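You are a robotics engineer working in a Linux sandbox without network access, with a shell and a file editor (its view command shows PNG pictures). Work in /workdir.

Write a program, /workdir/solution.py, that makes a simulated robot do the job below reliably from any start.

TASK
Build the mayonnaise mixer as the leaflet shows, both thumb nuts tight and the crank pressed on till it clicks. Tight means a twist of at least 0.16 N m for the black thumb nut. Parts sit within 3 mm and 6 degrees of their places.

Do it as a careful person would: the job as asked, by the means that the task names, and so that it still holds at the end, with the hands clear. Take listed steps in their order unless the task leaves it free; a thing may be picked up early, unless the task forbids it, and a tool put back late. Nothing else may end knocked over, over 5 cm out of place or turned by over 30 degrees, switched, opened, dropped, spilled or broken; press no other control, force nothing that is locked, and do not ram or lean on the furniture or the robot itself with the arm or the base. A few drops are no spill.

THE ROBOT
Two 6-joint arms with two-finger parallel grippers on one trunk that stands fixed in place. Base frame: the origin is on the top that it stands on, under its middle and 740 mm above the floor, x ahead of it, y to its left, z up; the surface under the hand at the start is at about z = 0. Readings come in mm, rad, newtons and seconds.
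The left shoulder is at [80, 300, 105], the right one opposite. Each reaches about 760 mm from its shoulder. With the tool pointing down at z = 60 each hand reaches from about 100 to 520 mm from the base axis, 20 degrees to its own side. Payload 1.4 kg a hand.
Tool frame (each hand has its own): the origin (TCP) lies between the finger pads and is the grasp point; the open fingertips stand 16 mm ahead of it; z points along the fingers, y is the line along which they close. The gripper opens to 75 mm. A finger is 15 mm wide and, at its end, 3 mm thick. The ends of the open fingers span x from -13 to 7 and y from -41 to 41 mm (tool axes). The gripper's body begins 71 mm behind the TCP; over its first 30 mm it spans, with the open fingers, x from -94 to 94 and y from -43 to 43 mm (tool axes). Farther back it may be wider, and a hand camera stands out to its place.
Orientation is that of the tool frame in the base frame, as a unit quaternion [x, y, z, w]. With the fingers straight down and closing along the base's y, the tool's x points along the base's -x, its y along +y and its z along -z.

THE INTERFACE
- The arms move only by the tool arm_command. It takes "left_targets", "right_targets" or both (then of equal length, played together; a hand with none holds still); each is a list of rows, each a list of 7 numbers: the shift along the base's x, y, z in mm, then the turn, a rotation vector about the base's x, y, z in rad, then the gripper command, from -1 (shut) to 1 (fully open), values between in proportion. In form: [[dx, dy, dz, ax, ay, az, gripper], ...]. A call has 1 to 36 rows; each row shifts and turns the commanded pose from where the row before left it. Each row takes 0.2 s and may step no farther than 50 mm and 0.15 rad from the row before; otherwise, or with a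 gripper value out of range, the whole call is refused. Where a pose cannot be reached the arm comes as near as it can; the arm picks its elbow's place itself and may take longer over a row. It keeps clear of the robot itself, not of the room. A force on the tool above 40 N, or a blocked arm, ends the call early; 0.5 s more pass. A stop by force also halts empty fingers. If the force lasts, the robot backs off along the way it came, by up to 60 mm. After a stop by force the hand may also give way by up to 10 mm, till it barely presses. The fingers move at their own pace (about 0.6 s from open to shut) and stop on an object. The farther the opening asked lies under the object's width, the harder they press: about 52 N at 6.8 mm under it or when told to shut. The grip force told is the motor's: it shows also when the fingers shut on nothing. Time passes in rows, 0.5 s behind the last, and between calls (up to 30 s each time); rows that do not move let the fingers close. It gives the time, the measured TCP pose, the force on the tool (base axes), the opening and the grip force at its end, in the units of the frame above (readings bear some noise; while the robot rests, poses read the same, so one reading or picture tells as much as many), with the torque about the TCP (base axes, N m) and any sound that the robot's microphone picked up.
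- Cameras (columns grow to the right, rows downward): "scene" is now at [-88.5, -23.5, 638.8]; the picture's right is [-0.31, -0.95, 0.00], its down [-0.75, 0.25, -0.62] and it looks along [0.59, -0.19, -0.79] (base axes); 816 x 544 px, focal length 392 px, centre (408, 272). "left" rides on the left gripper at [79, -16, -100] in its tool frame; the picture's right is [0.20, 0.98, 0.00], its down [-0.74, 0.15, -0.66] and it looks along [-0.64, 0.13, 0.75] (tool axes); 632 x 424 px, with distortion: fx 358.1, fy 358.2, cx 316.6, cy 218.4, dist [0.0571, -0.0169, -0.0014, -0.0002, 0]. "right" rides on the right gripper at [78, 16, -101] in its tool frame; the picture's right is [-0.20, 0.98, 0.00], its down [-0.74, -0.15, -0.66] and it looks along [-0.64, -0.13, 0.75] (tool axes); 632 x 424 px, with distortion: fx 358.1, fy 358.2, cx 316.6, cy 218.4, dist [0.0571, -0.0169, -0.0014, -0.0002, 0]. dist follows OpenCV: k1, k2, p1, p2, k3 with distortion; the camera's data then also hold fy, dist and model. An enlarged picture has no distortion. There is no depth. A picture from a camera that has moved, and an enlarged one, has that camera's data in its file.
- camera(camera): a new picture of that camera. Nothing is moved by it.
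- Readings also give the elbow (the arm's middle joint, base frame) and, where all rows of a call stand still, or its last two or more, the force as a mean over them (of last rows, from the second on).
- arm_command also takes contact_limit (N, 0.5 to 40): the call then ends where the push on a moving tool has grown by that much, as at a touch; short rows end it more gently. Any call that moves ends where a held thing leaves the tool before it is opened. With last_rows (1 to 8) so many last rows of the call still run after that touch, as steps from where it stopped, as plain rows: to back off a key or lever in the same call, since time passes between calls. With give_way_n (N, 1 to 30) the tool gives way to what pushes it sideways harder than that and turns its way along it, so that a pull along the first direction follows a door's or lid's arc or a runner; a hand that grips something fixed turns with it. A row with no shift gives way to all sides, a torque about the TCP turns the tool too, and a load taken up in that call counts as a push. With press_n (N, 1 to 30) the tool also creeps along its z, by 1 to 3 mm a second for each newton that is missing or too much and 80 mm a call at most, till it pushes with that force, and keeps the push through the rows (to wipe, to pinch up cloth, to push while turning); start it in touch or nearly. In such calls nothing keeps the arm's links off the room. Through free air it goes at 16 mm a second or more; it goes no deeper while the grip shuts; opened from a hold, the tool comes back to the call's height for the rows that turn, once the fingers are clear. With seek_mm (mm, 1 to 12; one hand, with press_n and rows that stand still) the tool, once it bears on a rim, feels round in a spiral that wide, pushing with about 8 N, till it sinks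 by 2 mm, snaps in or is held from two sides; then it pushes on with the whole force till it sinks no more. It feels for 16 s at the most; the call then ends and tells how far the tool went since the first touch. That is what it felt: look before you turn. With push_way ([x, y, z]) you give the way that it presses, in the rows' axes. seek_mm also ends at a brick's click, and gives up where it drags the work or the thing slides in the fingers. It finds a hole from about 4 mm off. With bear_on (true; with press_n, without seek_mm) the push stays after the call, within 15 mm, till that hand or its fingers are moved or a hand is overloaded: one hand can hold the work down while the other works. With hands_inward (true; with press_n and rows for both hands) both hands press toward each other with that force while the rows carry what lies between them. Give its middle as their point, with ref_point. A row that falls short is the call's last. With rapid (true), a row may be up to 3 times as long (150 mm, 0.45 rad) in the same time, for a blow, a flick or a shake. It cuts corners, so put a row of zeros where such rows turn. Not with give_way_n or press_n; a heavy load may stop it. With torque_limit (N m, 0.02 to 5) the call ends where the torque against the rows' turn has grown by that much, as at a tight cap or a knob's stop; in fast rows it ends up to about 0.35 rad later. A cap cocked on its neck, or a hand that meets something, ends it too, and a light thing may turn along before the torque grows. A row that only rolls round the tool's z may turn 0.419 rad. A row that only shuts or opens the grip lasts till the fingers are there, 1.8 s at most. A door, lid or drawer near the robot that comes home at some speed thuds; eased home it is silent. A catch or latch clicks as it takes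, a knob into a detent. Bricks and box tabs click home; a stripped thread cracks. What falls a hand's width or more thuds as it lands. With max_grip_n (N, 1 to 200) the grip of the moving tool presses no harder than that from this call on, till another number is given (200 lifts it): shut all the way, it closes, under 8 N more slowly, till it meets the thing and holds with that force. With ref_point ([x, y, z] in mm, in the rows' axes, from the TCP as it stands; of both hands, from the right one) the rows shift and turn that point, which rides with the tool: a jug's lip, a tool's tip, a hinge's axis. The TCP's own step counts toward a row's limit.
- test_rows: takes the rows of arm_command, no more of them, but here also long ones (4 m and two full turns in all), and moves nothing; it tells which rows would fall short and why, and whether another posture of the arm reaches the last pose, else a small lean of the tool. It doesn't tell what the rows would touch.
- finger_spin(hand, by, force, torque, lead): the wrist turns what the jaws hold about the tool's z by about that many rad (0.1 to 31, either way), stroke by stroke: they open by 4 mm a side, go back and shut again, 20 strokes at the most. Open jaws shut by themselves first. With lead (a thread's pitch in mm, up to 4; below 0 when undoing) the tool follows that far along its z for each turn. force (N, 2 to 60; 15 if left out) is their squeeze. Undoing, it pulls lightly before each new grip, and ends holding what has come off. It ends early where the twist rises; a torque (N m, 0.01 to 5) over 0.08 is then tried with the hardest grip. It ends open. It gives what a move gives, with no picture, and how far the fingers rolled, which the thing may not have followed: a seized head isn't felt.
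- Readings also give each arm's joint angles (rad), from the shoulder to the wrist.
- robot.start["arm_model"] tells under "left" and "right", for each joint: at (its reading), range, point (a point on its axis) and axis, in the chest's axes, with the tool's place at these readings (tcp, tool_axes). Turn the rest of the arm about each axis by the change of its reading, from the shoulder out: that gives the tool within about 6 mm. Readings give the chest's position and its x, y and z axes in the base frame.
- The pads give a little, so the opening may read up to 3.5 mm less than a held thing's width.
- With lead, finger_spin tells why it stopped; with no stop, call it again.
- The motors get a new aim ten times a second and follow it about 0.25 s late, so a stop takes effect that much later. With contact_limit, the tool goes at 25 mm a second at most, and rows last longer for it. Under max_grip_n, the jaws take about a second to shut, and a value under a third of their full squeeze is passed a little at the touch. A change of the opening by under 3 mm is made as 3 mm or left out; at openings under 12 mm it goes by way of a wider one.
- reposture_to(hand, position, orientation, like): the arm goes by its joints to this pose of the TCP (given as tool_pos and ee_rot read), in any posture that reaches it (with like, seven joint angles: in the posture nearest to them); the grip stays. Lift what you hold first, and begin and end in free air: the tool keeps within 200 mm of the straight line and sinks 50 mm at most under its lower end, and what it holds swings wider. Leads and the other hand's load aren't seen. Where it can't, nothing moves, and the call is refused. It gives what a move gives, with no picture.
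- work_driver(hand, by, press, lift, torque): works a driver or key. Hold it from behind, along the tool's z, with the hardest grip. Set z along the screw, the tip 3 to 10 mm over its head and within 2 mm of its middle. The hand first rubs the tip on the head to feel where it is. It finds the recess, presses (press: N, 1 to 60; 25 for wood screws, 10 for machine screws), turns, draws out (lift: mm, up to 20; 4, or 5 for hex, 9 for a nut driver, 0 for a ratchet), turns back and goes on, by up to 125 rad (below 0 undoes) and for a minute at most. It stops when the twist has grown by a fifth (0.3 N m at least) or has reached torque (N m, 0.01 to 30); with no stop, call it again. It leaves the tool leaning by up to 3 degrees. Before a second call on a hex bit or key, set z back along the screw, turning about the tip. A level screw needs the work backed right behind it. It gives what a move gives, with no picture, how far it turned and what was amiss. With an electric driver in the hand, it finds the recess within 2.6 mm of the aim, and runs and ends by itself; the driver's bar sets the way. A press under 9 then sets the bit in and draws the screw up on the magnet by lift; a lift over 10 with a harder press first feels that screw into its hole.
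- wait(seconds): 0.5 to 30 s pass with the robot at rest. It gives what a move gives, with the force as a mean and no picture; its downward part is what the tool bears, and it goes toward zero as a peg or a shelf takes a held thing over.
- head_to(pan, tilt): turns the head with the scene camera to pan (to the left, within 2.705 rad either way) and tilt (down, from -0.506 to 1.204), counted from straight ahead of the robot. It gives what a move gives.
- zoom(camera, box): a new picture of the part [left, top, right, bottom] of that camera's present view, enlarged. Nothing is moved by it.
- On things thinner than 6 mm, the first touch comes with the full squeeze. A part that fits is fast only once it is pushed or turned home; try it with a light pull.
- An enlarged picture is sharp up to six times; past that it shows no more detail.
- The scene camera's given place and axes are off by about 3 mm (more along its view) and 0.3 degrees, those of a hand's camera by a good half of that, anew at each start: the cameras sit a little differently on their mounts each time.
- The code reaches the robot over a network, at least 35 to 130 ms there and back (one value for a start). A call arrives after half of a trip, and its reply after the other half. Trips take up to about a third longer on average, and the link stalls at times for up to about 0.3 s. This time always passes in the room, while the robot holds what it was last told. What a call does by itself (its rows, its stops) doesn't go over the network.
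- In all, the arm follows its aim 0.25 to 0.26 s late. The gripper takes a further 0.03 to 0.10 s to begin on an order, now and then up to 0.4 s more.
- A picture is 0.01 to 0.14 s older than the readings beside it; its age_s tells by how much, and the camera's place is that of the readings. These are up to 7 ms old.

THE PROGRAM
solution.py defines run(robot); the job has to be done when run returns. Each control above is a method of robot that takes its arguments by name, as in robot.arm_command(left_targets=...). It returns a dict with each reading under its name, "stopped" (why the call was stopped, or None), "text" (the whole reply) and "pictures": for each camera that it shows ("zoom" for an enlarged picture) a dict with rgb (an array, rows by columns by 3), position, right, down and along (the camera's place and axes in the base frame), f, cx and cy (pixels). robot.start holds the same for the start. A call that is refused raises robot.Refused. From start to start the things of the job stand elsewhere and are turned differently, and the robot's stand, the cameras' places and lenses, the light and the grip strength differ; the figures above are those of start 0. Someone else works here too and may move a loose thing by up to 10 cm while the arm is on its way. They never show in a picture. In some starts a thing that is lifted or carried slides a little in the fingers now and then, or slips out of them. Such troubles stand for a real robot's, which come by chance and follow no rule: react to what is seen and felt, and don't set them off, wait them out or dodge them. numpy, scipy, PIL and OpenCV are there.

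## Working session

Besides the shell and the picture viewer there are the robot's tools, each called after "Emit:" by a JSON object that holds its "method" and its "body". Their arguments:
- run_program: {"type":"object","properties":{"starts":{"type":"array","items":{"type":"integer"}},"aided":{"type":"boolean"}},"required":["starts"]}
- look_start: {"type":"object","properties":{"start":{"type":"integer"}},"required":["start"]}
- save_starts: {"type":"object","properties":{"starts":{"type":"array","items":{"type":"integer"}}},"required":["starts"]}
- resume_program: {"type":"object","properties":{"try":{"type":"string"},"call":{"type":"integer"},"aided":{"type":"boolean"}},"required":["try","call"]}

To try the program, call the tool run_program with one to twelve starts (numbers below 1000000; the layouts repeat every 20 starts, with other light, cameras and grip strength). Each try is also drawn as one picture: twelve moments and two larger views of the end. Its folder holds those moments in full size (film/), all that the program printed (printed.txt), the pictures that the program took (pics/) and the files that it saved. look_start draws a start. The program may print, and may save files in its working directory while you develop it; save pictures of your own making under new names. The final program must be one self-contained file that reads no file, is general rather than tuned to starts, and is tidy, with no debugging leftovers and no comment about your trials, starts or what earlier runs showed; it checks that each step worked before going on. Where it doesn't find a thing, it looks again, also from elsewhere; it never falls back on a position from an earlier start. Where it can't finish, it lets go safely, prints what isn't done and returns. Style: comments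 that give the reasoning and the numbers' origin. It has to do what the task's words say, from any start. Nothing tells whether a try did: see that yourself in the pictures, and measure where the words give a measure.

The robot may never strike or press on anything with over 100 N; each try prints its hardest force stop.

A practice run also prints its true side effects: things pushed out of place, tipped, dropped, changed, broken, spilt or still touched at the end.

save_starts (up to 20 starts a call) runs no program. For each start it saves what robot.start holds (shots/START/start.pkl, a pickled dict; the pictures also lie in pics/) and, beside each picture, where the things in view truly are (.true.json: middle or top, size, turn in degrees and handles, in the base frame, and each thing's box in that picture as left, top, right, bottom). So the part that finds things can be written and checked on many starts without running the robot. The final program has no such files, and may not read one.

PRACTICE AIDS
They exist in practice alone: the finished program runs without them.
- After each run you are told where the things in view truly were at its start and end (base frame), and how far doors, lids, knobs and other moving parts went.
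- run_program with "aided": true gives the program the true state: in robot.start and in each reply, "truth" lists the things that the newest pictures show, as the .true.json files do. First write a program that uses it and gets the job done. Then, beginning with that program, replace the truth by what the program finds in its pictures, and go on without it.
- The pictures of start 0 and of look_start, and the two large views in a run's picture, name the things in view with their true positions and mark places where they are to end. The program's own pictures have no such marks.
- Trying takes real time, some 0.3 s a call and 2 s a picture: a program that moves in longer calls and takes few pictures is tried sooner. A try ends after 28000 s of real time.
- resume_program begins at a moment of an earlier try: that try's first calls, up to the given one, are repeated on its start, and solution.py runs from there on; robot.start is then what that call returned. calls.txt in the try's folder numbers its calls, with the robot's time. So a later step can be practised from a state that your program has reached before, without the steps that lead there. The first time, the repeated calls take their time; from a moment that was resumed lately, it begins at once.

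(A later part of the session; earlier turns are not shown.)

View /tmp/s2.jpg

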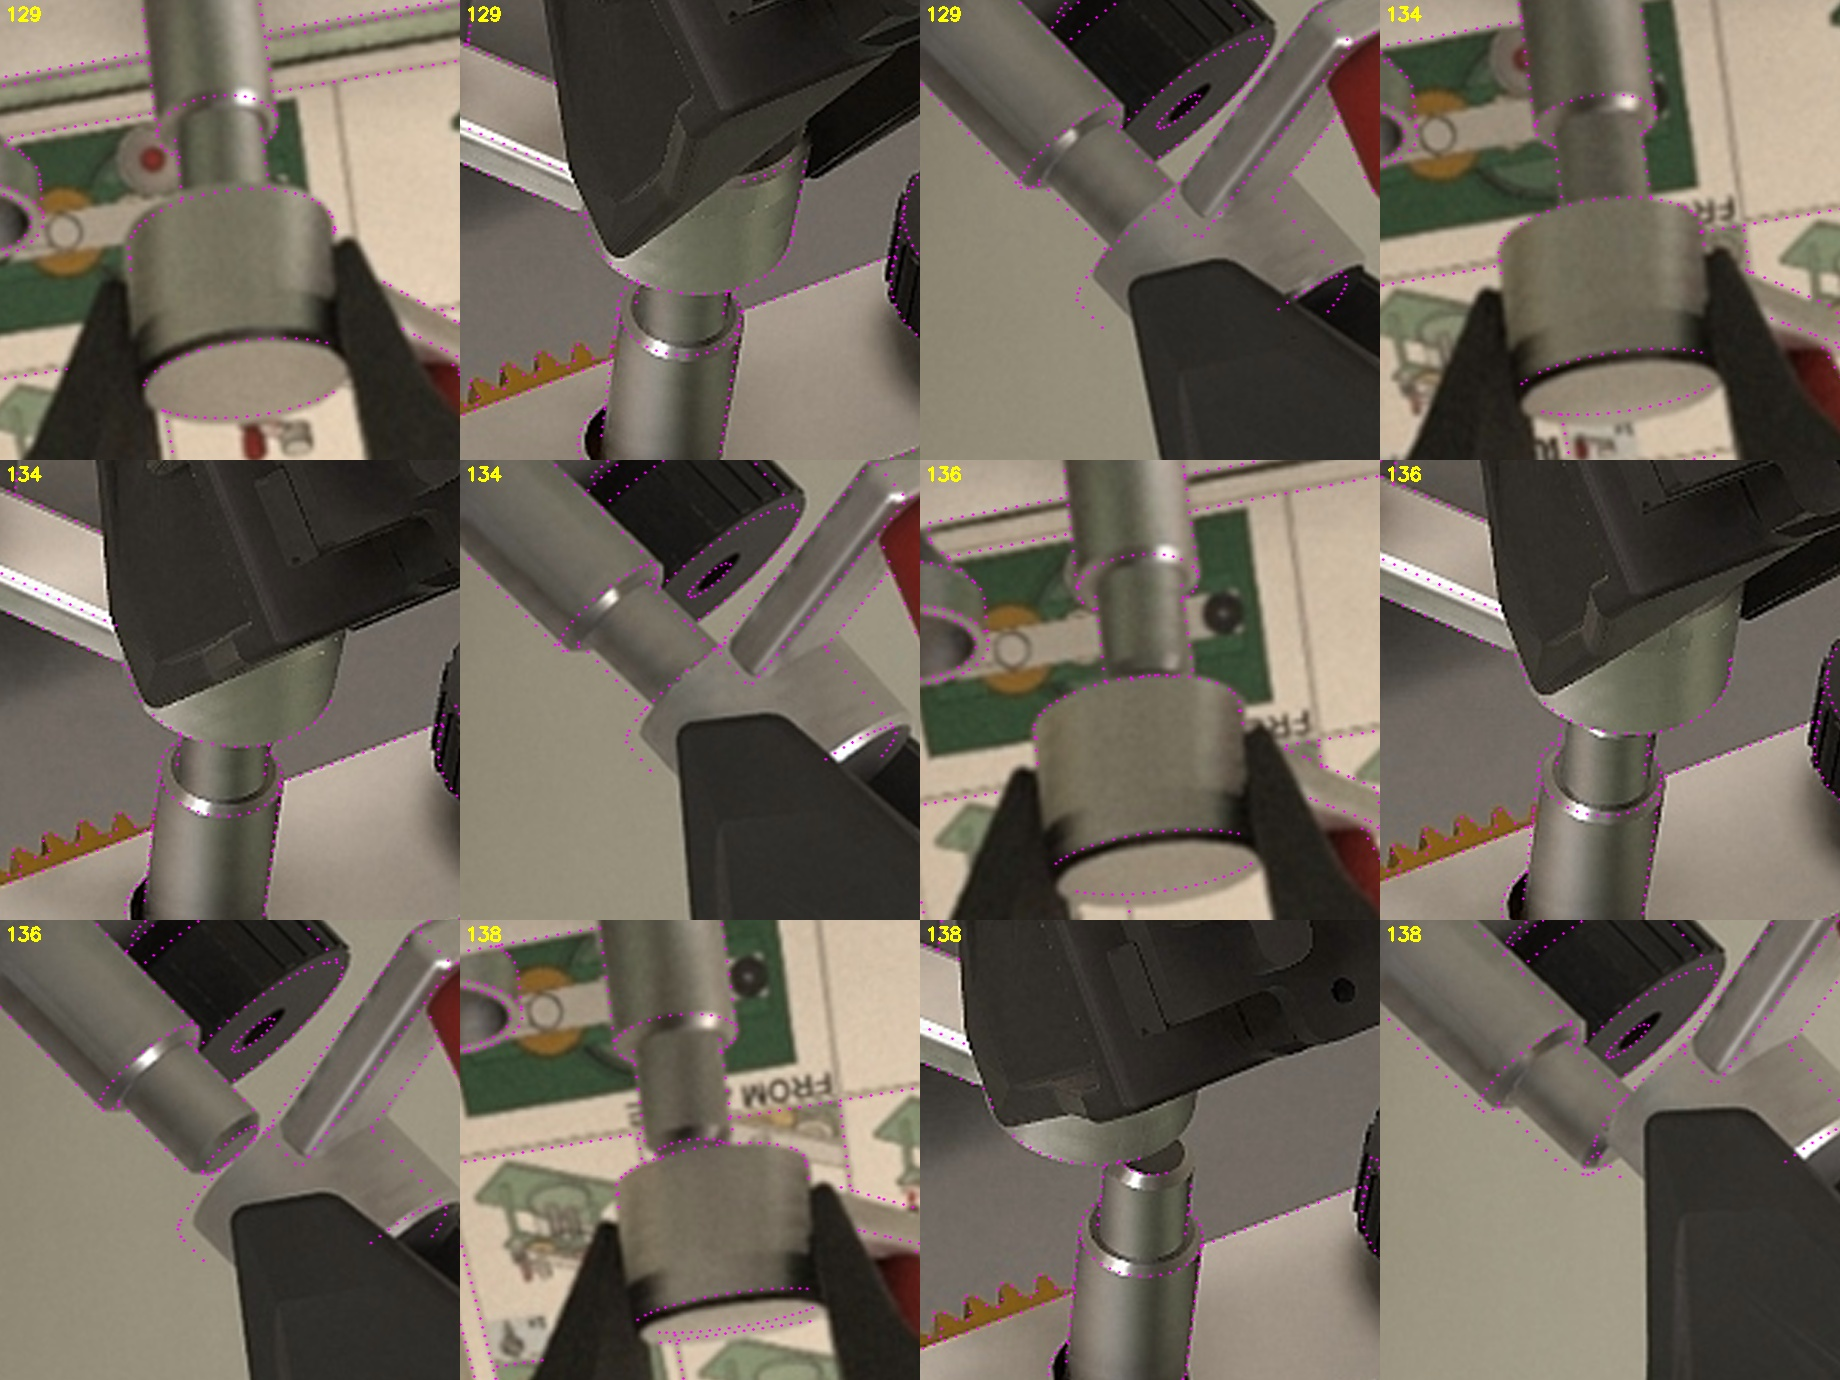

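```bash
cd /workdir/dev; wc -l p*.py; cat p4_parts.py
```

```text
   261 p1_geom.py
   238 p2_vision.py
   111 p3_kin.py
   217 p4_parts.py
   192 p5_arm.py
   141 p6_find.py
   257 p7_bench.py
   296 p8_plan.py
   468 p9_job.py
  2181 total
from p3_kin import *  #DEV


# ------------------------------------------------------------------ the kit
# Sizes were measured by laying these shapes over enlarged pictures of the parts. Each frame has
# z up from the part's underside as built in, and x along the stand toward the crank's end.

POSTS, JAR_AT, BEARINGS, AXLE, BOSS = (-95, 95), (-20, 0), (-39, -1), (48, 0), (-20, -38)
BOARD_TOP, REST_TOP = 12, 20                    # above the table
FOOT_TOP, POST_TOP, ROD_TOP = 12, 128, 176      # above the stand's underside
BOARD_HALF = np.array([160.5, 340.5])


def stand_shape():
    shape = Shape().turned([(59, FOOT_TOP), (59, 23.4)], JAR_AT, rims=[1], bore=53).circle(55, 23.4, JAR_AT)
    for x in POSTS:
        shape.turned([(7.9, FOOT_TOP), (7.9, POST_TOP), (3, POST_TOP), (3, ROD_TOP - 1), (2, ROD_TOP)], (x, 0), [0, 1, 4])
    return shape


def rack_shape():
    """The two cups and the two sleeves that are fixed on the board, in the board's frame."""
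    shape = Shape(slack=0.3)
    for at, outer, inner, top in (((-95, 295), 19.8, 15.7, 46.6), ((-95, 215), 19.8, 15.7, 46.6),
                                  ((115, -225), 8.4, 4.6, 30), ((115, -300), 8.4, 4.6, 30)):
        shape.turned([(outer, BOARD_TOP), (outer, top)], at, rims=[1], bore=inner).circle(inner, top, at)
    return shape


def rests_shape():
    """The two bars on the board that the strap lies on."""
    return (Shape().box((22, 58), (-63.5, -56.5), (BOARD_TOP, REST_TOP), False)
            .box((22, 58), (76.5, 83.5), (BOARD_TOP, REST_TOP), False))


def room_shape():
    """The table, the two walls, and room for the cloths and tins beside the board; board's frame."""
    return (Shape(slack=1).box((-450, 400), (-600, 900), (-50, 0), False)
            .box((390, 440), (-600, 900), (0, 800), False).box((-900, 400), (-640, -585), (0, 800), False)
            .box((-180, 300), (365, 650), (0, 55), False).box((-70, 90), (-585, -405), (0, 45), False))


def leaflet_shape():
    """A sheet of 420 by 300 mm, x into it and z up along it, with the lines that frame its steps."""
    shape = Shape(4, 0.6).box((0, 8), (-210, 210), (0, 300), False).path((0, 210, 0), (0, 210, 300), (0, -210, 300), (0, -210, 0))
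    for z in (7.5, 95, 183, 270):
        shape.line((0, -201, z), (0, 201, z))
    for y in np.linspace(-201, 201, 6):
        shape.line((0, y, 95), (0, y, 270))
    return shape


def gear_shape(teeth, tip, root, height):
    shape = Shape()
    for k in range(teeth):
        shape.path(*[(r * np.cos(2 * np.pi * (k + at) / teeth), r * np.sin(2 * np.pi * (k + at) / teeth), height)
                     for r, at in ((root, -0.3), (tip, -0.16), (tip, 0.16), (root, 0.3), (root, 0.7))])
    return shape.turned([((tip + root) / 2, 0), ((tip + root) / 2, height)], rims=[], outline=False)


def bridge_shape():
    shape = Shape().box((-107, 107), (-26, 26), (0, 8))
    for x in POSTS:
        shape.turned([(9, 8), (9, 28)], (x, 0)).circle(3.5, 28, (x, 0))
    for x in BEARINGS:
        shape.circle(18.8, 8, (x, 0)).circle(16.6, 8, (x, 0))
    shape.turned([(10, 8), (10, 11), (4, 11), (4, 22.5), (3, 23.5)], AXLE, rims=[0, 1, 2, 4])
    return shape.turned([(10, 0), (10, 22)], BOSS).circle(6.3, 22, BOSS)


def beater_shape():
    shape = Shape().turned([(3, 0), (3, 98), (13.4, 98), (16.3, 101), (16.3, 109), (18.5, 109), (18.5, 112),
                            (4, 112), (4, 126), (3, 127)], rims=[2, 3, 5, 6, 7, 9])
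    for a in np.arange(1, 8, 2) * np.pi / 4:
        shape.wire(1, *[(r * np.cos(a), r * np.sin(a), z) for r, z in ((2, 1), (13.7, 7.5), (13.7, 65), (3, 80))])
    # The loops take up the room that they sweep, but hide nothing.
    return shape.turned([(3, 0), (14.7, 8), (14.7, 65), (3, 81)], rims=[], outline=False, bore=0.1)


def strap_shape():
    shape = Shape().box((-107, 107), (-14, 14), (0, 6)).circle(7.9, 6, AXLE)
    for x in POSTS:
        shape.circle(3.7, 6, (x, 0))
    return shape


def crank_shape():
    return (Shape().turned([(11.7, 0), (11.7, 17)]).circle(5.3, 0).box((10, 47), (-6, 6), (0, 5.6))
            .turned([(4.9, 5.6), (8.8, 16.5), (8.9, 31.7), (4.6, 37)], KNOB, rims=[3]))


KNOB = (41, 0)
PLAIN = 0.66                                    # the share of a thing's edges that a picture shows, as a rule
ROUND = np.arange(24) * np.pi / 12              # headings of the hand about a round hold


class Kind:
    """What is alike in parts of one sort.

    holds: where the fingers can take it, as (x, y, the height that they must stay above, width,
    headings, what speaks against it). guides: the heights above its seat at which it has to find
    a hole or a pin. tilts: in degrees, how it lies as laid out, and how it can lie after a fall.
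    down: the tilts at which it can be put down. yaws: the turns about its own axis that look
    different. tint: its colour and some points inside the pieces that have it. spins: it may sit
    at any turn. leans: it can lean on the board's edge. sides: by how much the fingers may be
    askew to its flanks. play: the tilts at which it can be brought in, as its holes are wide.
    pinches: its height, if it can be taken by its top and underside when it lies on its side.
    catch: the height at which a thread or a snap stops it from sinking any farther by itself.
    spares: more holds, which are too far from its hole to build it in by, but do to turn it over."""

    def __init__(self, shape, holds, guides, tilts=((0,), ()), down=(0,), yaws=(0,), tint=None, plain=PLAIN,
                 teeth=0, spins=True, leans=False, sides=(0,), play=(0,), pinches=(), catch=0, spares=()):
        self.shape, self.holds, self.guides, self.tilts, self.down = shape, holds, guides, tilts, down
        self.tint, self.plain, self.teeth, self.spins, self.leans = tint, plain, teeth, spins, leans
        self.sides, self.play, self.pinches, self.catch, self.spares = sides, play, pinches, catch, spares
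        self.yaws = np.arange(3) * 2 * np.pi / 3 / teeth if teeth else yaws


def ring_of(radius, z):
    return np.c_[radius * np.cos(ROUND[::3]), radius * np.sin(ROUND[::3]), np.full(8, z)]


KINDS = {
    "jar": Kind(Shape().turned([(52, 0), (52, 105)], bore=48.6).circle(48.6, 105),
                [(50.3 * np.cos(a), 50.3 * np.sin(a), 84, 3.4, [a + np.pi / 2, a - np.pi / 2], 0) for a in ROUND],
                guides=[9], plain=0.45),
    "bridge": Kind(bridge_shape(), [(*BOSS, 0, 20, ROUND, 0), (*BOSS, 8, 20, ROUND, 0)], guides=[48],
                   yaws=np.arange(72) * np.pi / 36, spins=False,
                   tint=("green", [(x, y, 8) for x in (-75, 25, 72) for y in (-18, 18)])),
    "beater": Kind(beater_shape(), [(0, 0, 112, 8, ROUND, 0), (0, 0, 80, 6, ROUND, 0.5)], guides=[108, 10], tilts=((0,), (88,)), down=(88,), teeth=4, plain=0.6),
    "small gear": Kind(gear_shape(25, 21.5, 17.3, 8).turned([(11, 8), (11, 15)]).circle(4.3, 15),
                       [(0, 0, 8, 22, ROUND, 0), (0, 0, 0, 43, ROUND, 0.3)], guides=[16], tilts=((0,), (180,)),
                       teeth=25, tint=("cream", ring_of(13, 8)), leans=True),
    "large gear": Kind(gear_shape(40, 32, 28.5, 8).turned([(10.7, 8), (10.7, 15), (7, 15), (7, 45), (5, 45),
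                                                           (5, 57), (4, 58)], rims=[0, 1, 2, 3, 6]),
                       [(0, 0, 26, 14, ROUND, 0)], guides=[12.5], tilts=((0,), (118,)),
                       teeth=40, tint=("brass", ring_of(22, 5)), plain=0.58),
    "strap": Kind(strap_shape(), [(x, 0, z, 28, [0, np.pi], abs(x) / 60 + z / 6 + 1)
                                  for x in (0, -10, 10, -20, 20) for z in (-6, -0.5)],
                  sides=(-15, -12, -9, 0, 9, 12, 15), play=(-8, -4, 0, 4, 8), guides=[41, 28, 20], yaws=np.arange(72) * np.pi / 36, spins=False,
                  tint=("steel", [(x, 0, 6) for x in (-75, -40, -5, 25, 72)])),
    "nut": Kind(Shape().turned([(6.5, 0), (6.5, 4.5), (13.3, 4.5), (13.3, 16)]).circle(3.1, 16).circle(3.1, 0),
                [(0, 0, 2, 26.6, ROUND, 0)], guides=[14], catch=6, tilts=((0,), (90, 180)), tint=("black", ring_of(8, 10)), leans=True),
    "crank": Kind(crank_shape(), [(0, 0, 1, 23.4, ROUND, 0), (0, 0, 6, 23.4, ROUND, 0.1)], guides=[13], catch=7,
                  tilts=((89, -89), (0,)), down=(0, 89, -89), spins=False, yaws=np.arange(36) * np.pi / 18, pinches=[17],
                  spares=[(*KNOB, 16, 17.8, ROUND, 1)],
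                  tint=("red", [(*KNOB, z) for z in (17, 22, 27, 32)]), plain=0.58),
    "funnel": Kind(Shape().turned([(4.5, 0), (4.5, 20), (9, 20), (9, 39), (24, 59), (24, 73)],
                                  rims=[0, 2, 4, 5]).circle(20.4, 73),
                   [(0, 0, 57, 48, ROUND, 0), (0, 0, 22, 18, ROUND, 0.3)], guides=[20], tilts=((0,), (72, 180)), down=(72,)),
    "pin": Kind(Shape().turned([(3.5, 0), (3.5, 59), (6, 59), (7.9, 61), (7.9, 74), (6, 76)], rims=[3, 4, 5]),
                [(0, 0, 63, 16, ROUND, 0)], guides=[50], tilts=((0,), (86, 180)), down=(86,), plain=0.56,
                tint=("red", [(0, 0, z) for z in (64, 68, 72)])),
}


class Part(Body):
    """A part of the mixer, and its seat: where the leaflet shows it, in the frame of what bears it."""

    def __init__(self, name, kind, bearer, seat):
        self.kind = KINDS[kind]
        super().__init__(name, self.kind.shape)
        self.bearer, self.seat = bearer, pose(seat)
        self.known = self.done = False
        self.came_from = None                   # where it last lay on the board
        self.failed = []                        # poses of the tool in which it was taken to no avail

    @property
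    def place(self):
        return self.bearer.T @ self.seat

    @property
    def height(self):
        return (inv(self.place) @ self.T)[2, 3]

    @property
    def threaded(self):
        """Is it over its seat, and low enough to be on its pins or in its hole?"""
        x, y, z = (inv(self.place) @ self.T)[:3, 3]
        return np.hypot(x, y) < 8 and -5 < z < self.kind.guides[0] + 3

    @property
    def caught(self):
        """Has it got as far as its thread or snap?"""
        return self.threaded and self.kind.catch > 0 and self.height < self.kind.catch + 2.5

    def miss(self):
        """How far it is off its place: mm and rad."""
        step = step_to(self.place, self.T)
        return norm(step[:3]), angle(self.T[:3, 2], self.place[:3, 2]) if self.kind.spins else norm(step[3:])

    @property
    def in_place(self):
        """The task allows 3 mm and 6 degrees; one degree is kept for the pictures' error."""
        off, askew = self.miss()
        return off < 3 and askew < deg(5)

    def goals(self):
        """The poses in which it can be brought to its seat, and what speaks against each."""
        ways = list(itertools.product(ROUND if self.kind.spins else [0], deg(self.kind.play)))
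        return (np.array([self.place @ turn(Z * yaw) @ turn(X * tilt) for yaw, tilt in ways]),
                np.array([30 * tilt ** 2 for _, tilt in ways]))


def parts_in_order(stand):
    """The parts in the order of the leaflet's steps 2 to 11; step 1, the stand, is there already."""
    jar = Part("jar", "jar", stand, (*JAR_AT, FOOT_TOP + 2))
    bridge = Part("bridge", "bridge", stand, (0, 0, POST_TOP))
    sides = ("left", "right")
    beaters = [Part(f"{side} beater", "beater", bridge, (x, 0, -100)) for side, x in zip(sides, BEARINGS)]
    gears = [Part(f"{side} small gear", "small gear", beater, (0, 0, 112)) for side, beater in zip(sides, beaters)]
    large = Part("large gear", "large gear", bridge, (*AXLE, 11))
    strap = Part("strap", "strap", stand, (0, 0, POST_TOP + 28))
    nuts = [Part(f"{side} thumb nut", "nut", stand, (x, 0, POST_TOP + 34)) for side, x in zip(sides, POSTS)]
    crank = Part("crank", "crank", large, (0, 0, 45))
    funnel = Part("funnel", "funnel", bridge, (*BOSS, 2))
    return [jar, bridge, *beaters, *gears, large, strap, *nuts, crank, funnel, Part("drip pin", "pin", funnel, (0, 0, 23))]
```

```bash
cd /workdir/dev; cat p9_job.py
```

```text
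from p8_plan import *  #DEV


# ------------------------------------------------------------------ the job

PARK = np.array([-2.4, 0.35, 1.15, 1.45, np.pi / 2, 0])     # the right arm, out of the scene camera's view
WATCH = np.array([0.11, 0.09, 1.12, 1.36, 2.57, 1.91])      # the left camera looks at the stand from its side
HEAD_TURNS = ((-0.45, 0.85), (-0.25, 0.75), (-0.65, 0.95))  # the first has the board in the picture's middle
TRIES = 6                                                   # for each part
PITCH = 1.0                                                 # mm that a nut sinks in a turn
NUT_OPENING = KINDS["nut"].holds[0][3] + 2 * SIDE_GAP
# The pads slip on a nut's ribs at 0.02 N m for each N of grip, which caps the twist at about 0.6 N m.
NUT_GRIP = 30
TIGHT = 0.28                                                # N m: the 0.16 asked for, and 0.12 for the reading's error
# What the scene camera searches: the board with a hand's width round it, and the leaflet.
WORK_PLACE = np.array([(x, y, 0) for x in (110, 580) for y in (-720, 140)]
                      + [(x, y, 150) for x in (230, 560) for y in (-500, 100)] + [(710, y, 270) for y in (-470, -40)], float)


class Job(Bench):
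    """The right hand builds. The left one only holds its camera, as the parts lie beyond its reach."""

    # ---- getting about

    def travel(self, goal, opening=None, arm=None):
        arm = arm or self.arm
        wide = arm.opening if opening is None else max(opening, arm.opening)
        way = route(self, arm, goal, wide)
        arm.follow(eased(way), opening=opening)

    def trim(self, body, goal, tolerance, point=np.zeros(3), yaw=False):
        """Take out what that point of the hand or its load is off to the side, with the wrist alone."""
        for _ in range(6):
            here = apply(body.T, point)
            miss, turned = apply(goal, point) - here, step_to(body.T, goal)[5] if yaw else None
            print('      trim', miss.round(1), np.degrees(step_to(body.T, goal)[3:]).round(1))  #DEV
            step = 0.8 * self.arm.wrist_step(here, miss, turned)
            if max(norm(miss[:2]), 100 * abs(turned or 0)) < tolerance or abs(step).max() < FINEST:
                break
            self.arm.follow([self.arm.q + step], learn=0.3)

    def bring(self, body, goal, tolerance=2.0, point=np.zeros(3), yaw=False):
        """Bring the hand or its load to that pose, through free air."""
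        arm = self.arm
        in_hand = inv(arm.tool.T) @ body.T
        goal = arm.forward(arm.posture(goal @ inv(in_hand))) @ in_hand
        for _ in range(4):
            miss = step_to(body.T, goal)
            print('      bring', miss[:3].round(1), np.degrees(miss[3:]).round(1))  #DEV
            if norm(miss[:2]) < 2.5 and abs(miss[2]) < max(tolerance, 1.5) and norm(miss[3:]) < deg(1.5):
                break
            arm.follow(arm.line(goal @ inv(in_hand)))
            if norm(step_to(body.T, goal)[:3]) > 11 + 0.1 * norm(miss[:3]):
                raise Upset("something is in the hand's way")
        self.trim(body, goal, tolerance, point, yaw)

    # ---- getting ready

    def fit_camera_to_fingers(self):
        """The camera sits a little differently each time; the open fingers in its picture tell how."""
        arm = self.arm
        fingers = [Body("finger", finger_outline(side), pose(Y * side * arm.opening / 2), arm.tool) for side in (1, -1)]
        before = arm.camera.local  #DEV
        fit([Picture(self.robot.start["pictures"]["right"], arm.camera)], fingers, {arm.camera: loose(1.7, 0.17)}, [], 12)
        print('camera', step_to(before, arm.camera.local).round(3))  #DEV

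    def get_ready(self):
        arm, watcher = self.arm, self.watcher
        self.fit_camera_to_fingers()
        arm.follow(eased([arm.q, PARK]))
        for pan, tilt in HEAD_TURNS:
            self.robot.head_to(pan=pan, tilt=tilt)
            self.head.T = camera_pose(self.robot.camera(camera="scene")["pictures"]["scene"])
            picture = self.enlarged("scene", WORK_PLACE, 0.5)
            self.find_fixtures(picture)
            if self.fixtures:
                break
        else:
            raise Upset("the stand isn't to be seen")
        self.find_parts(picture, 110)
        record("survey", [picture], self.things(), self.blockers())  #DEV
        pictures = [picture]
        # Till its camera has placed it, a hand may be 25 mm off, so the first look is from high up.
        overview = pose(self.stand.T[:3, 3] + [-40, -215, 225], rot(Z * -0.7) @ rot(-Y * 0.35) @ rot(Z * 1.6) @ DOWN)
        for hand, posture, opening in ((watcher, WATCH, 3), (arm, arm.posture(overview), FULL_OPENING)):
            self.travel(posture, opening, hand)
            pictures.append(self.picture(hand.side))
            sure = self.place_camera(hand, pictures[-1])
            print(hand.side, sure, np.degrees(hand.inverse(hand.tool.T) - hand.read).round(1))  #DEV
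        # Seen from three sides, things are placed better than from one.
        free = {part: doubt_at_rest(part) for part in self.parts if part.known}
        free.update({self.head: loose(1, 0.1), watcher.tool: loose(4, 0.5), arm.tool: loose(4, 0.5), self.leaflet: loose(3, 1),
                     self.stand: loose(1, 0.01, z=0.01, yaw=0.5), self.board: loose(1, 0.01, z=0.01, yaw=0.5)})
        fit(pictures, self.things(), free, self.blockers(), 8)
        record("three views", pictures, self.things(), self.blockers())  #DEV
        for hand in (watcher, arm):
            hand.learn_offset()
        print('offset', np.degrees(arm.offset).round(1))  #DEV

    # ---- finding things again

    def take_stock(self, wanted):
        """With the arm out of the way, see where everything is now. If the wanted part doesn't
        show, the other cameras look for it."""
        self.travel(PARK)
        picture = self.enlarged("scene", WORK_PLACE, 0.5)
        self.check_fixtures(picture)
        self.check_parts(picture)
        self.find_parts(picture, 110)
        record("stock", [picture], self.things(), self.blockers())  #DEV
        if not wanted.known and norm((middle_of(wanted) - wanted.place[:3, 3])[:2]) < 60:
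            # It was lost over its seat, and may have dropped into it.
            wanted.T, wanted.known = wanted.place @ up(wanted.kind.catch), True
            wanted.known = self.sight(wanted, loose(2, 3, z=6), middle_of(wanted)) and self.seen[wanted] > SURE
        spots = apply(self.board.T, list(itertools.product((-130, 0, 130), (-320, -160, 0, 160, 300), [BOARD_TOP])))
        # First where the scene camera can't see, and near where the part last was.
        covered = hidden(spots, self.head.T[:3, 3], self.blockers())
        for spot in spots[np.argsort(norm(spots - middle_of(wanted), axis=1) - 200 * covered)]:
            if wanted.known:
                return
            posture = view_of(self, spot)
            if posture is not None:
                self.travel(posture, FULL_OPENING)
                self.look()
                picture = self.picture("right")
                self.find_parts(picture, 200)
                record("search", [picture], self.things(), self.blockers())  #DEV

    def back_off(self):
        """Draw the fingers back, or else lift them."""
        arm = self.arm
        for goal in (arm.tool.T @ up(-AWAY), up(AWAY) @ arm.tool.T, arm.tool.T @ up(-AWAY / 2)):
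            if arm.room(arm.inverse(goal)) > 0:
                return arm.follow(arm.line(goal, 5), learn=0)

    def free_hand(self):
        """After an upset: put down what the fingers still hold, and get clear."""
        arm, part = self.arm, self.arm.held
        arm.aim_here()
        arm.lags = np.array([-FRICTION, FRICTION])
        if not part:
            arm.relax(opening=arm.opening + 9)
            self.back_off()
        elif arm.opening < max(arm.grip - 3, 1.5):      # it has slipped out
            self.let_go(part, None)
            part.known = False
        elif part.caught:
            self.let_go(part, part.bearer)
        else:
            if part.threaded or gaps(self, arm, arm.q[None], arm.opening)[2] < 10:
                arm.follow(arm.line(up(lift_for(self, part)) @ arm.tool.T, 4), learn=0)
            self.sight(part, loose(4, 8))
            self.set_down(part, place_aside(self, part))

    # ---- taking a part

    def sight(self, part, doubt, point=None, guess=None):
        """Measure the part's pose anew. Returns whether it showed."""
        subjects = {part: doubt}
        if point is not None and isinstance(part.bearer, Part):
            subjects[part.bearer] = loose(0.4, 0.5, z=0.2, yaw=2 if part.bearer.kind.spins else 0.3)
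        before = part.local
        T0 = part.T  #DEV
        self.look(subjects, point, guess)
        d = step_to(T0, part.T); print('      part', d[:3].round(1), np.degrees(d[3:]).round(1), 'at', middle_of(part).round(1))  #DEV
        if self.seen.get(part, 0) < 0.55:
            part.local = before
        return self.seen.get(part, 0) >= 0.55

    def see(self, part, doubt, point=None, guess=None):
        """The same, where the part has to be there."""
        if not self.sight(part, doubt, point, guess):
            part.known = part is self.arm.held
            raise Upset(f"the {part.name} isn't where it was")
        if point is not None and self.seen.get(self.stand, 1) < 0.45:
            raise Upset("the stand isn't where it was")

    def take(self, part, grasp, width):
        arm = self.arm
        print('   grasp', grasp[:3, 3].round(), (part.T @ grasp)[:3, 2].round(2), 'q', arm.inverse(part.T @ grasp).round(2))  #DEV
        self.travel(arm.posture(part.T @ grasp @ up(-BACK)), width + 2 * SIDE_GAP)
        for back, nearer in ((BACK, 22), (22, 0)):
            self.see(part, doubt_at_rest(part))
            self.bring(arm.tool, part.T @ grasp @ up(-back), 3)
            self.bring(arm.tool, part.T @ grasp @ up(-nearer), 3 if nearer else 1.5)
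        part.failed.append(arm.tool.T)
        arm.send([arm.aim], opening=0, max_grip_n=200)
        print('   opening', arm.opening, width, arm.reply['right_finger_force'])  #DEV
        if not -min(4.5, 0.8 * width) < arm.opening - width < 2.5:
            raise Upset(f"the fingers didn't close on the {part.name} as they should")
        height = lift_for(self, part)
        if not part.threaded:
            part.came_from = part.T
        part.attach(arm.tool)
        arm.held, arm.grip = part, arm.opening
        # The jaws have pushed it to their middle.
        part.local = pose(-Y * apply(part.local, grasp[:3, 3])[1]) @ part.local
        if not part.caught:
            arm.follow(arm.line(up(height) @ arm.tool.T, 4), learn=0)
        self.see(part, loose(1.5, 3))

    # ---- putting it down

    def let_go(self, part, bearer):
        arm = self.arm
        arm.relax()
        part.attach(bearer)
        arm.held = None
        arm.send([arm.aim], opening=arm.opening + 9)
        self.back_off()

    def set_down(self, part, stop):
        """Put the part down on the board, or back where it was."""
        arm, height = self.arm, lift_for(self, Body("", part.shape, stop))
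        self.travel(arm.posture(up(height + 3) @ stop @ inv(part.local)))
        for gap in (height, 4):
            self.sight(part, loose(1.5, 2))
            self.bring(part, up(gap) @ stop, 1.5)
        arm.follow(arm.line(up(stop[2, 3] - part.T[2, 3] - 1.5) @ arm.tool.T, 2), learn=0)
        self.let_go(part, None)
        part.T = stop
        self.see(part, doubt_at_rest(part))

    # ---- putting it in its place

    def over_seat(self, part, height):
        """The pose at that height over the seat that is nearest to the part's own, and the point of
        the part that is then level with the first thing that it has to go into or over."""
        seat = part.place @ up(height)
        yaw = rotvec(inv(seat) @ part.T)[2] if part.kind.spins else 0
        tilt = min(part.kind.play, key=lambda tilt: abs(rotvec(inv(seat) @ part.T)[0] - deg(tilt)))
        return (seat @ turn(Z * yaw) @ turn(X * deg(tilt)),
                Z * np.clip(part.kind.guides[0] - height, 0, part.shape.skin[:, 2].max()))

    def line_up(self, part, height):
        for _ in range(3):
            goal, point = self.over_seat(part, height)
            self.bring(part, goal, 1, point, not part.kind.spins)
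            self.see(part, loose(0.7, 1), apply(part.T, point))
            goal, point = self.over_seat(part, height)
            miss = step_to(part.T @ pose(point), goal @ pose(point))
            print('    lined up?', miss[:3].round(1), np.degrees(miss[3:]).round(1))  #DEV
            if norm(miss[:2]) < 1.5 and abs(miss[2]) < 2.5 and norm(miss[3:]) < deg(1.5):
                break
        self.trim(part, goal, 0.6, point, not part.kind.spins)

    def lower(self, part, height, stride):
        """Lower the part lightly to that height, or till something bears it."""
        arm, idle = self.arm, 0
        while part.height > height + 1 and idle < 2:
            before = part.height
            goal, point = self.over_seat(part, max(before - stride, height - 1))
            shift = apply(goal, point) - apply(part.T, point)
            arm.follow(arm.line(pose(shift) @ arm.tool.T, 2), learn=0, force=-2.0 * idle * Z)
            idle = 0 if before - part.height > 0.7 else idle + 1
            goal, point = self.over_seat(part, part.height)
            print('      lower', round(part.height, 1), (apply(goal, point) - apply(part.T, point))[:2].round(1), arm.reply['right_ft_force'])  #DEV

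    def wriggle(self, part):
        """Turn the part to and fro under a light push: that frees a tight bore, and lets teeth mesh."""
        arm = self.arm
        path = arm.inverse(np.array([part.T @ turn(Z * yaw) @ inv(part.local) for yaw in deg([-5, -10, -15, -10, -5, 0, 5, 10, 15, 10, 5, 0])]))
        path = path[(arm.room(path) > 0) & (np.min(gaps(self, arm, path, arm.opening, [part])[:2], 0) > 0)]
        if len(path):
            arm.follow(path, learn=0, force=-3 * Z)
            arm.relax()
        print('      wriggle', len(path), round(part.height, 1))  #DEV

    def seat(self, part):
        """Thread the part over each of its guides in turn: by eye, and if that fails twice, by feel."""
        guides = part.kind.guides
        for guide, goal in zip(guides, [guide + HOVER for guide in guides[1:]] + [part.kind.catch]):
            for attempt in range(4):
                if part.height > guide - 2:
                    self.line_up(part, guide + HOVER)
                    self.lower(part, max(guide - 4, goal), 3)
                if part.height > guide - 2 and attempt > 1:
                    self.arm.seek()
                    self.see(part, loose(1.5, 2), middle_of(part))
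                if part.height < guide - 2:
                    self.lower(part, goal or -1, 8)
                    if part.height > goal + 2 and part.kind.spins:
                        self.wriggle(part)
                        self.lower(part, goal or -1, 8)
                # The last bit it drops by itself, once the fingers no longer hold it askew.
                if part.height < min(goal + 3.5, guide - 2):
                    break
                self.arm.relax()
                print('      stuck', round(part.height, 1))  #DEV
                self.arm.follow(self.arm.line(up(guide + HOVER - part.height) @ self.arm.tool.T, 3), learn=0)
                self.see(part, loose(1.5, 3), middle_of(part))
            else:
                raise Upset(f"the {part.name} doesn't go in")

    def carry(self, part, width):
        """Carry the part over its seat."""
        arm, grasp, height = self.arm, inv(part.local), part.kind.guides[0] + ABOVE
        goals, costs = part.goals()
        costs = costs + place_costs(self, part, goals, grasp, width, height, care=0)
        if not np.isfinite(costs.min()):
            raise Upset(f"the {part.name} can't be put in as it is held")
        self.travel(raised(arm, arm.posture(up(height) @ goals[costs.argmin()] @ grasp), 12))
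        self.see(part, loose(1.5, 2), part.T[:3, 3])

    def see_let_go(self, part):
        """Measure a part that was let go; it may have dropped the last bit by itself."""
        self.see(part, loose(3, 3), middle_of(part), {part: self.over_seat(part, part.kind.catch)[0]})
        print('   seated', step_to(part.place, part.T).round(2), np.round(part.miss(), 2))  #DEV

    # ---- making it fast

    def press_home(self, crank):
        """Press the crank on, harder each time, till it clicks. Push fits take 30 N at most, and
        some 6 N of each push are lost to the joints' friction."""
        arm = self.arm
        for force in (12, 20, 26, 31, 36, 40):
            if arm.clicked or arm.reply["right_ft_force"][2] > 32:
                break
            arm.push(force)
            print('      push', force, round(crank.height, 1), arm.reply['right_ft_force'], arm.clicked)  #DEV
        arm.push(0)

    def circle_to(self, postures, end, **options):
        """Go along the stroke from wherever on it the hand is."""
        start = norm(postures - self.arm.q, axis=1).argmin()
        self.arm.follow(postures[start + 1:end + 1] if end > start else postures[end:max(start, end + 1)][::-1], **options)

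    def grip_nut(self):
        self.arm.send([self.arm.aim], opening=0, max_grip_n=NUT_GRIP)
        if abs(self.arm.opening + 2 * SIDE_GAP - NUT_OPENING) > 3.5:
            raise Upset("the fingers didn't close on the nut as they should")

    def tighten(self, postures):
        """Turn the nut on in short steps till it is tight, and return the twist that it took. The same
        steps with open fingers first tell how much of the torque that is read is the joints' friction."""
        arm, friction = self.arm, {}
        first = max(len(postures) // 2 - 4, 0)
        self.circle_to(postures, first, learn=0.3)
        for step in range(first + 2, min(first + 7, len(postures))):
            self.circle_to(postures, step, learn=0)
            friction[step] = arm.twist
        self.circle_to(postures, first, learn=0.3)
        self.grip_nut()
        for step in friction:
            self.circle_to(postures, step, learn=0)
            twist = arm.twist - friction[step]
            print('      twist', step, round(twist, 2), friction[step], arm.reply['right_ft_force'])  #DEV
            if twist > TIGHT:
                break
        arm.relax(opening=NUT_OPENING)
        return twist

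    def screw_down(self, nut):
        """Turn the nut, stroke by stroke, till it is tight."""
        arm = self.arm
        tools, door = longest_stroke(self, nut)
        sinks = PITCH * STROKE_STEP * (len(tools) - 1) / (2 * np.pi)       # in each stroke
        print('   stroke', len(tools), door)  #DEV
        self.travel(arm.posture(up(nut.height) @ tools[door] @ up(-AWAY)), NUT_OPENING)
        self.see(nut, loose(1, 1))
        for back in (AWAY, 0):
            self.bring(arm.tool, up(nut.height) @ tools[door] @ up(-back))
        twist = 0
        for stroke in range(int((nut.height + 4) / sinks)):
            postures = arm.inverse(up(max(nut.height - sinks, 0)) @ tools)
            self.circle_to(postures, 0, learn=0.3)
            self.grip_nut()
            # At first a light push helps the thread to take.
            self.circle_to(postures, len(tools) - 1, learn=0, force=-2.0 * (stroke < 3) * Z, torque_limit=0.2)
            resists = arm.reply["stopped"]
            print('      stroke', stroke, round(nut.height, 1), arm.twist, arm.reply['right_ft_force'], arm.reply['time_s'], resists)  #DEV
            arm.relax(opening=NUT_OPENING)
            nut.T = up(-np.clip(nut.height, 0, sinks)) @ nut.T
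            if resists:
                twist = self.tighten(postures)
            if twist > TIGHT:
                break
            if resists or stroke % 5 == 4:
                self.see(nut, loose(1, 1))
        self.circle_to(postures, door, learn=0.3)
        self.back_off()
        if twist <= TIGHT:
            raise Upset(f"the {nut.name} doesn't get tight")
        print(f"The {nut.name} took a twist of {twist:.2f} N m.")

    # ---- all steps

    def put_in(self, part):
        for _ in range(4):
            plan = plan_move(self, part, care=1) or plan_move(self, part, care=0.3) or plan_move(self, part, care=0)
            if not plan:
                raise Upset(f"the {part.name} can't be taken as it lies")
            grasp, width, stop = plan
            self.take(part, grasp, width)
            if stop is None:
                break
            self.set_down(part, stop)
            part.failed.pop()
            checkpoint(self, part.name + ' again')  #DEV
        else:
            raise Upset(f"the {part.name} can't be brought to lie as it should")
        if part.caught:                         # from an earlier attempt: it only has to be turned the right way
            self.arm.follow(self.arm.line(part.place @ up(part.height) @ inv(part.local), 3), learn=0)
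        else:
            self.carry(part, width)
            checkpoint(self, part.name + ' carried')  #DEV
            self.arm.clicked = False
            self.seat(part)
        if part.kind is KINDS["crank"]:
            self.press_home(part)
        self.let_go(part, part.bearer)
        self.see_let_go(part)

    def build_in(self, part):
        is_nut, is_crank = (part.kind is KINDS[kind] for kind in ("nut", "crank"))
        if not part.known:
            raise Upset(f"the {part.name} isn't to be found")
        if part.threaded:                       # an earlier attempt has left it there
            self.see(part, loose(2, 2), middle_of(part))
        if not (part.caught if is_nut else part.in_place and (self.arm.clicked or not is_crank)):
            self.put_in(part)
        if is_nut and part.caught:
            self.screw_down(part)
            self.see(part, loose(1.5, 1), middle_of(part))
        if is_crank and not self.arm.clicked:
            raise Upset("the crank hasn't clicked")
        if not part.in_place:
            off, askew = part.miss()
            raise Upset(f"the {part.name} is {off:.1f} mm and {np.degrees(askew):.0f} degrees off its place")

    def build(self):
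        for part in self.parts:
            for attempt in range(0 if part.done else TRIES):
                checkpoint(self, part.name)  #DEV
                try:
                    if attempt:
                        self.free_hand()
                    if attempt or not part.known:
                        self.take_stock(part)
                    self.build_in(part)
                    part.done = True
                    break
                except (Upset, self.robot.Refused) as upset:
                    print(f"{part.name}: {upset}")
            if not part.done:
                return

    def withdraw(self):
        """Leave with empty hands, clear of the work."""
        arm = self.arm
        steps = [self.free_hand, lambda: arm.held and self.let_go(arm.held, None), lambda: self.travel(PARK)]
        for step in steps[-1:] if self.parts[-1].done else steps:
            try:
                step()
            except (Upset, self.robot.Refused) as upset:
                print(f"On leaving: {upset}")


def run(robot):
    job = Job(robot)
    try:
        job.get_ready()
        job.build()
    except (Upset, robot.Refused) as upset:
        print(f"Stopping: {upset}")
    job.withdraw()
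    left = [part.name for part in job.parts if not part.done]
    print(f"Not built in: {', '.join(left)}." if left else "The mixer is built.")
```

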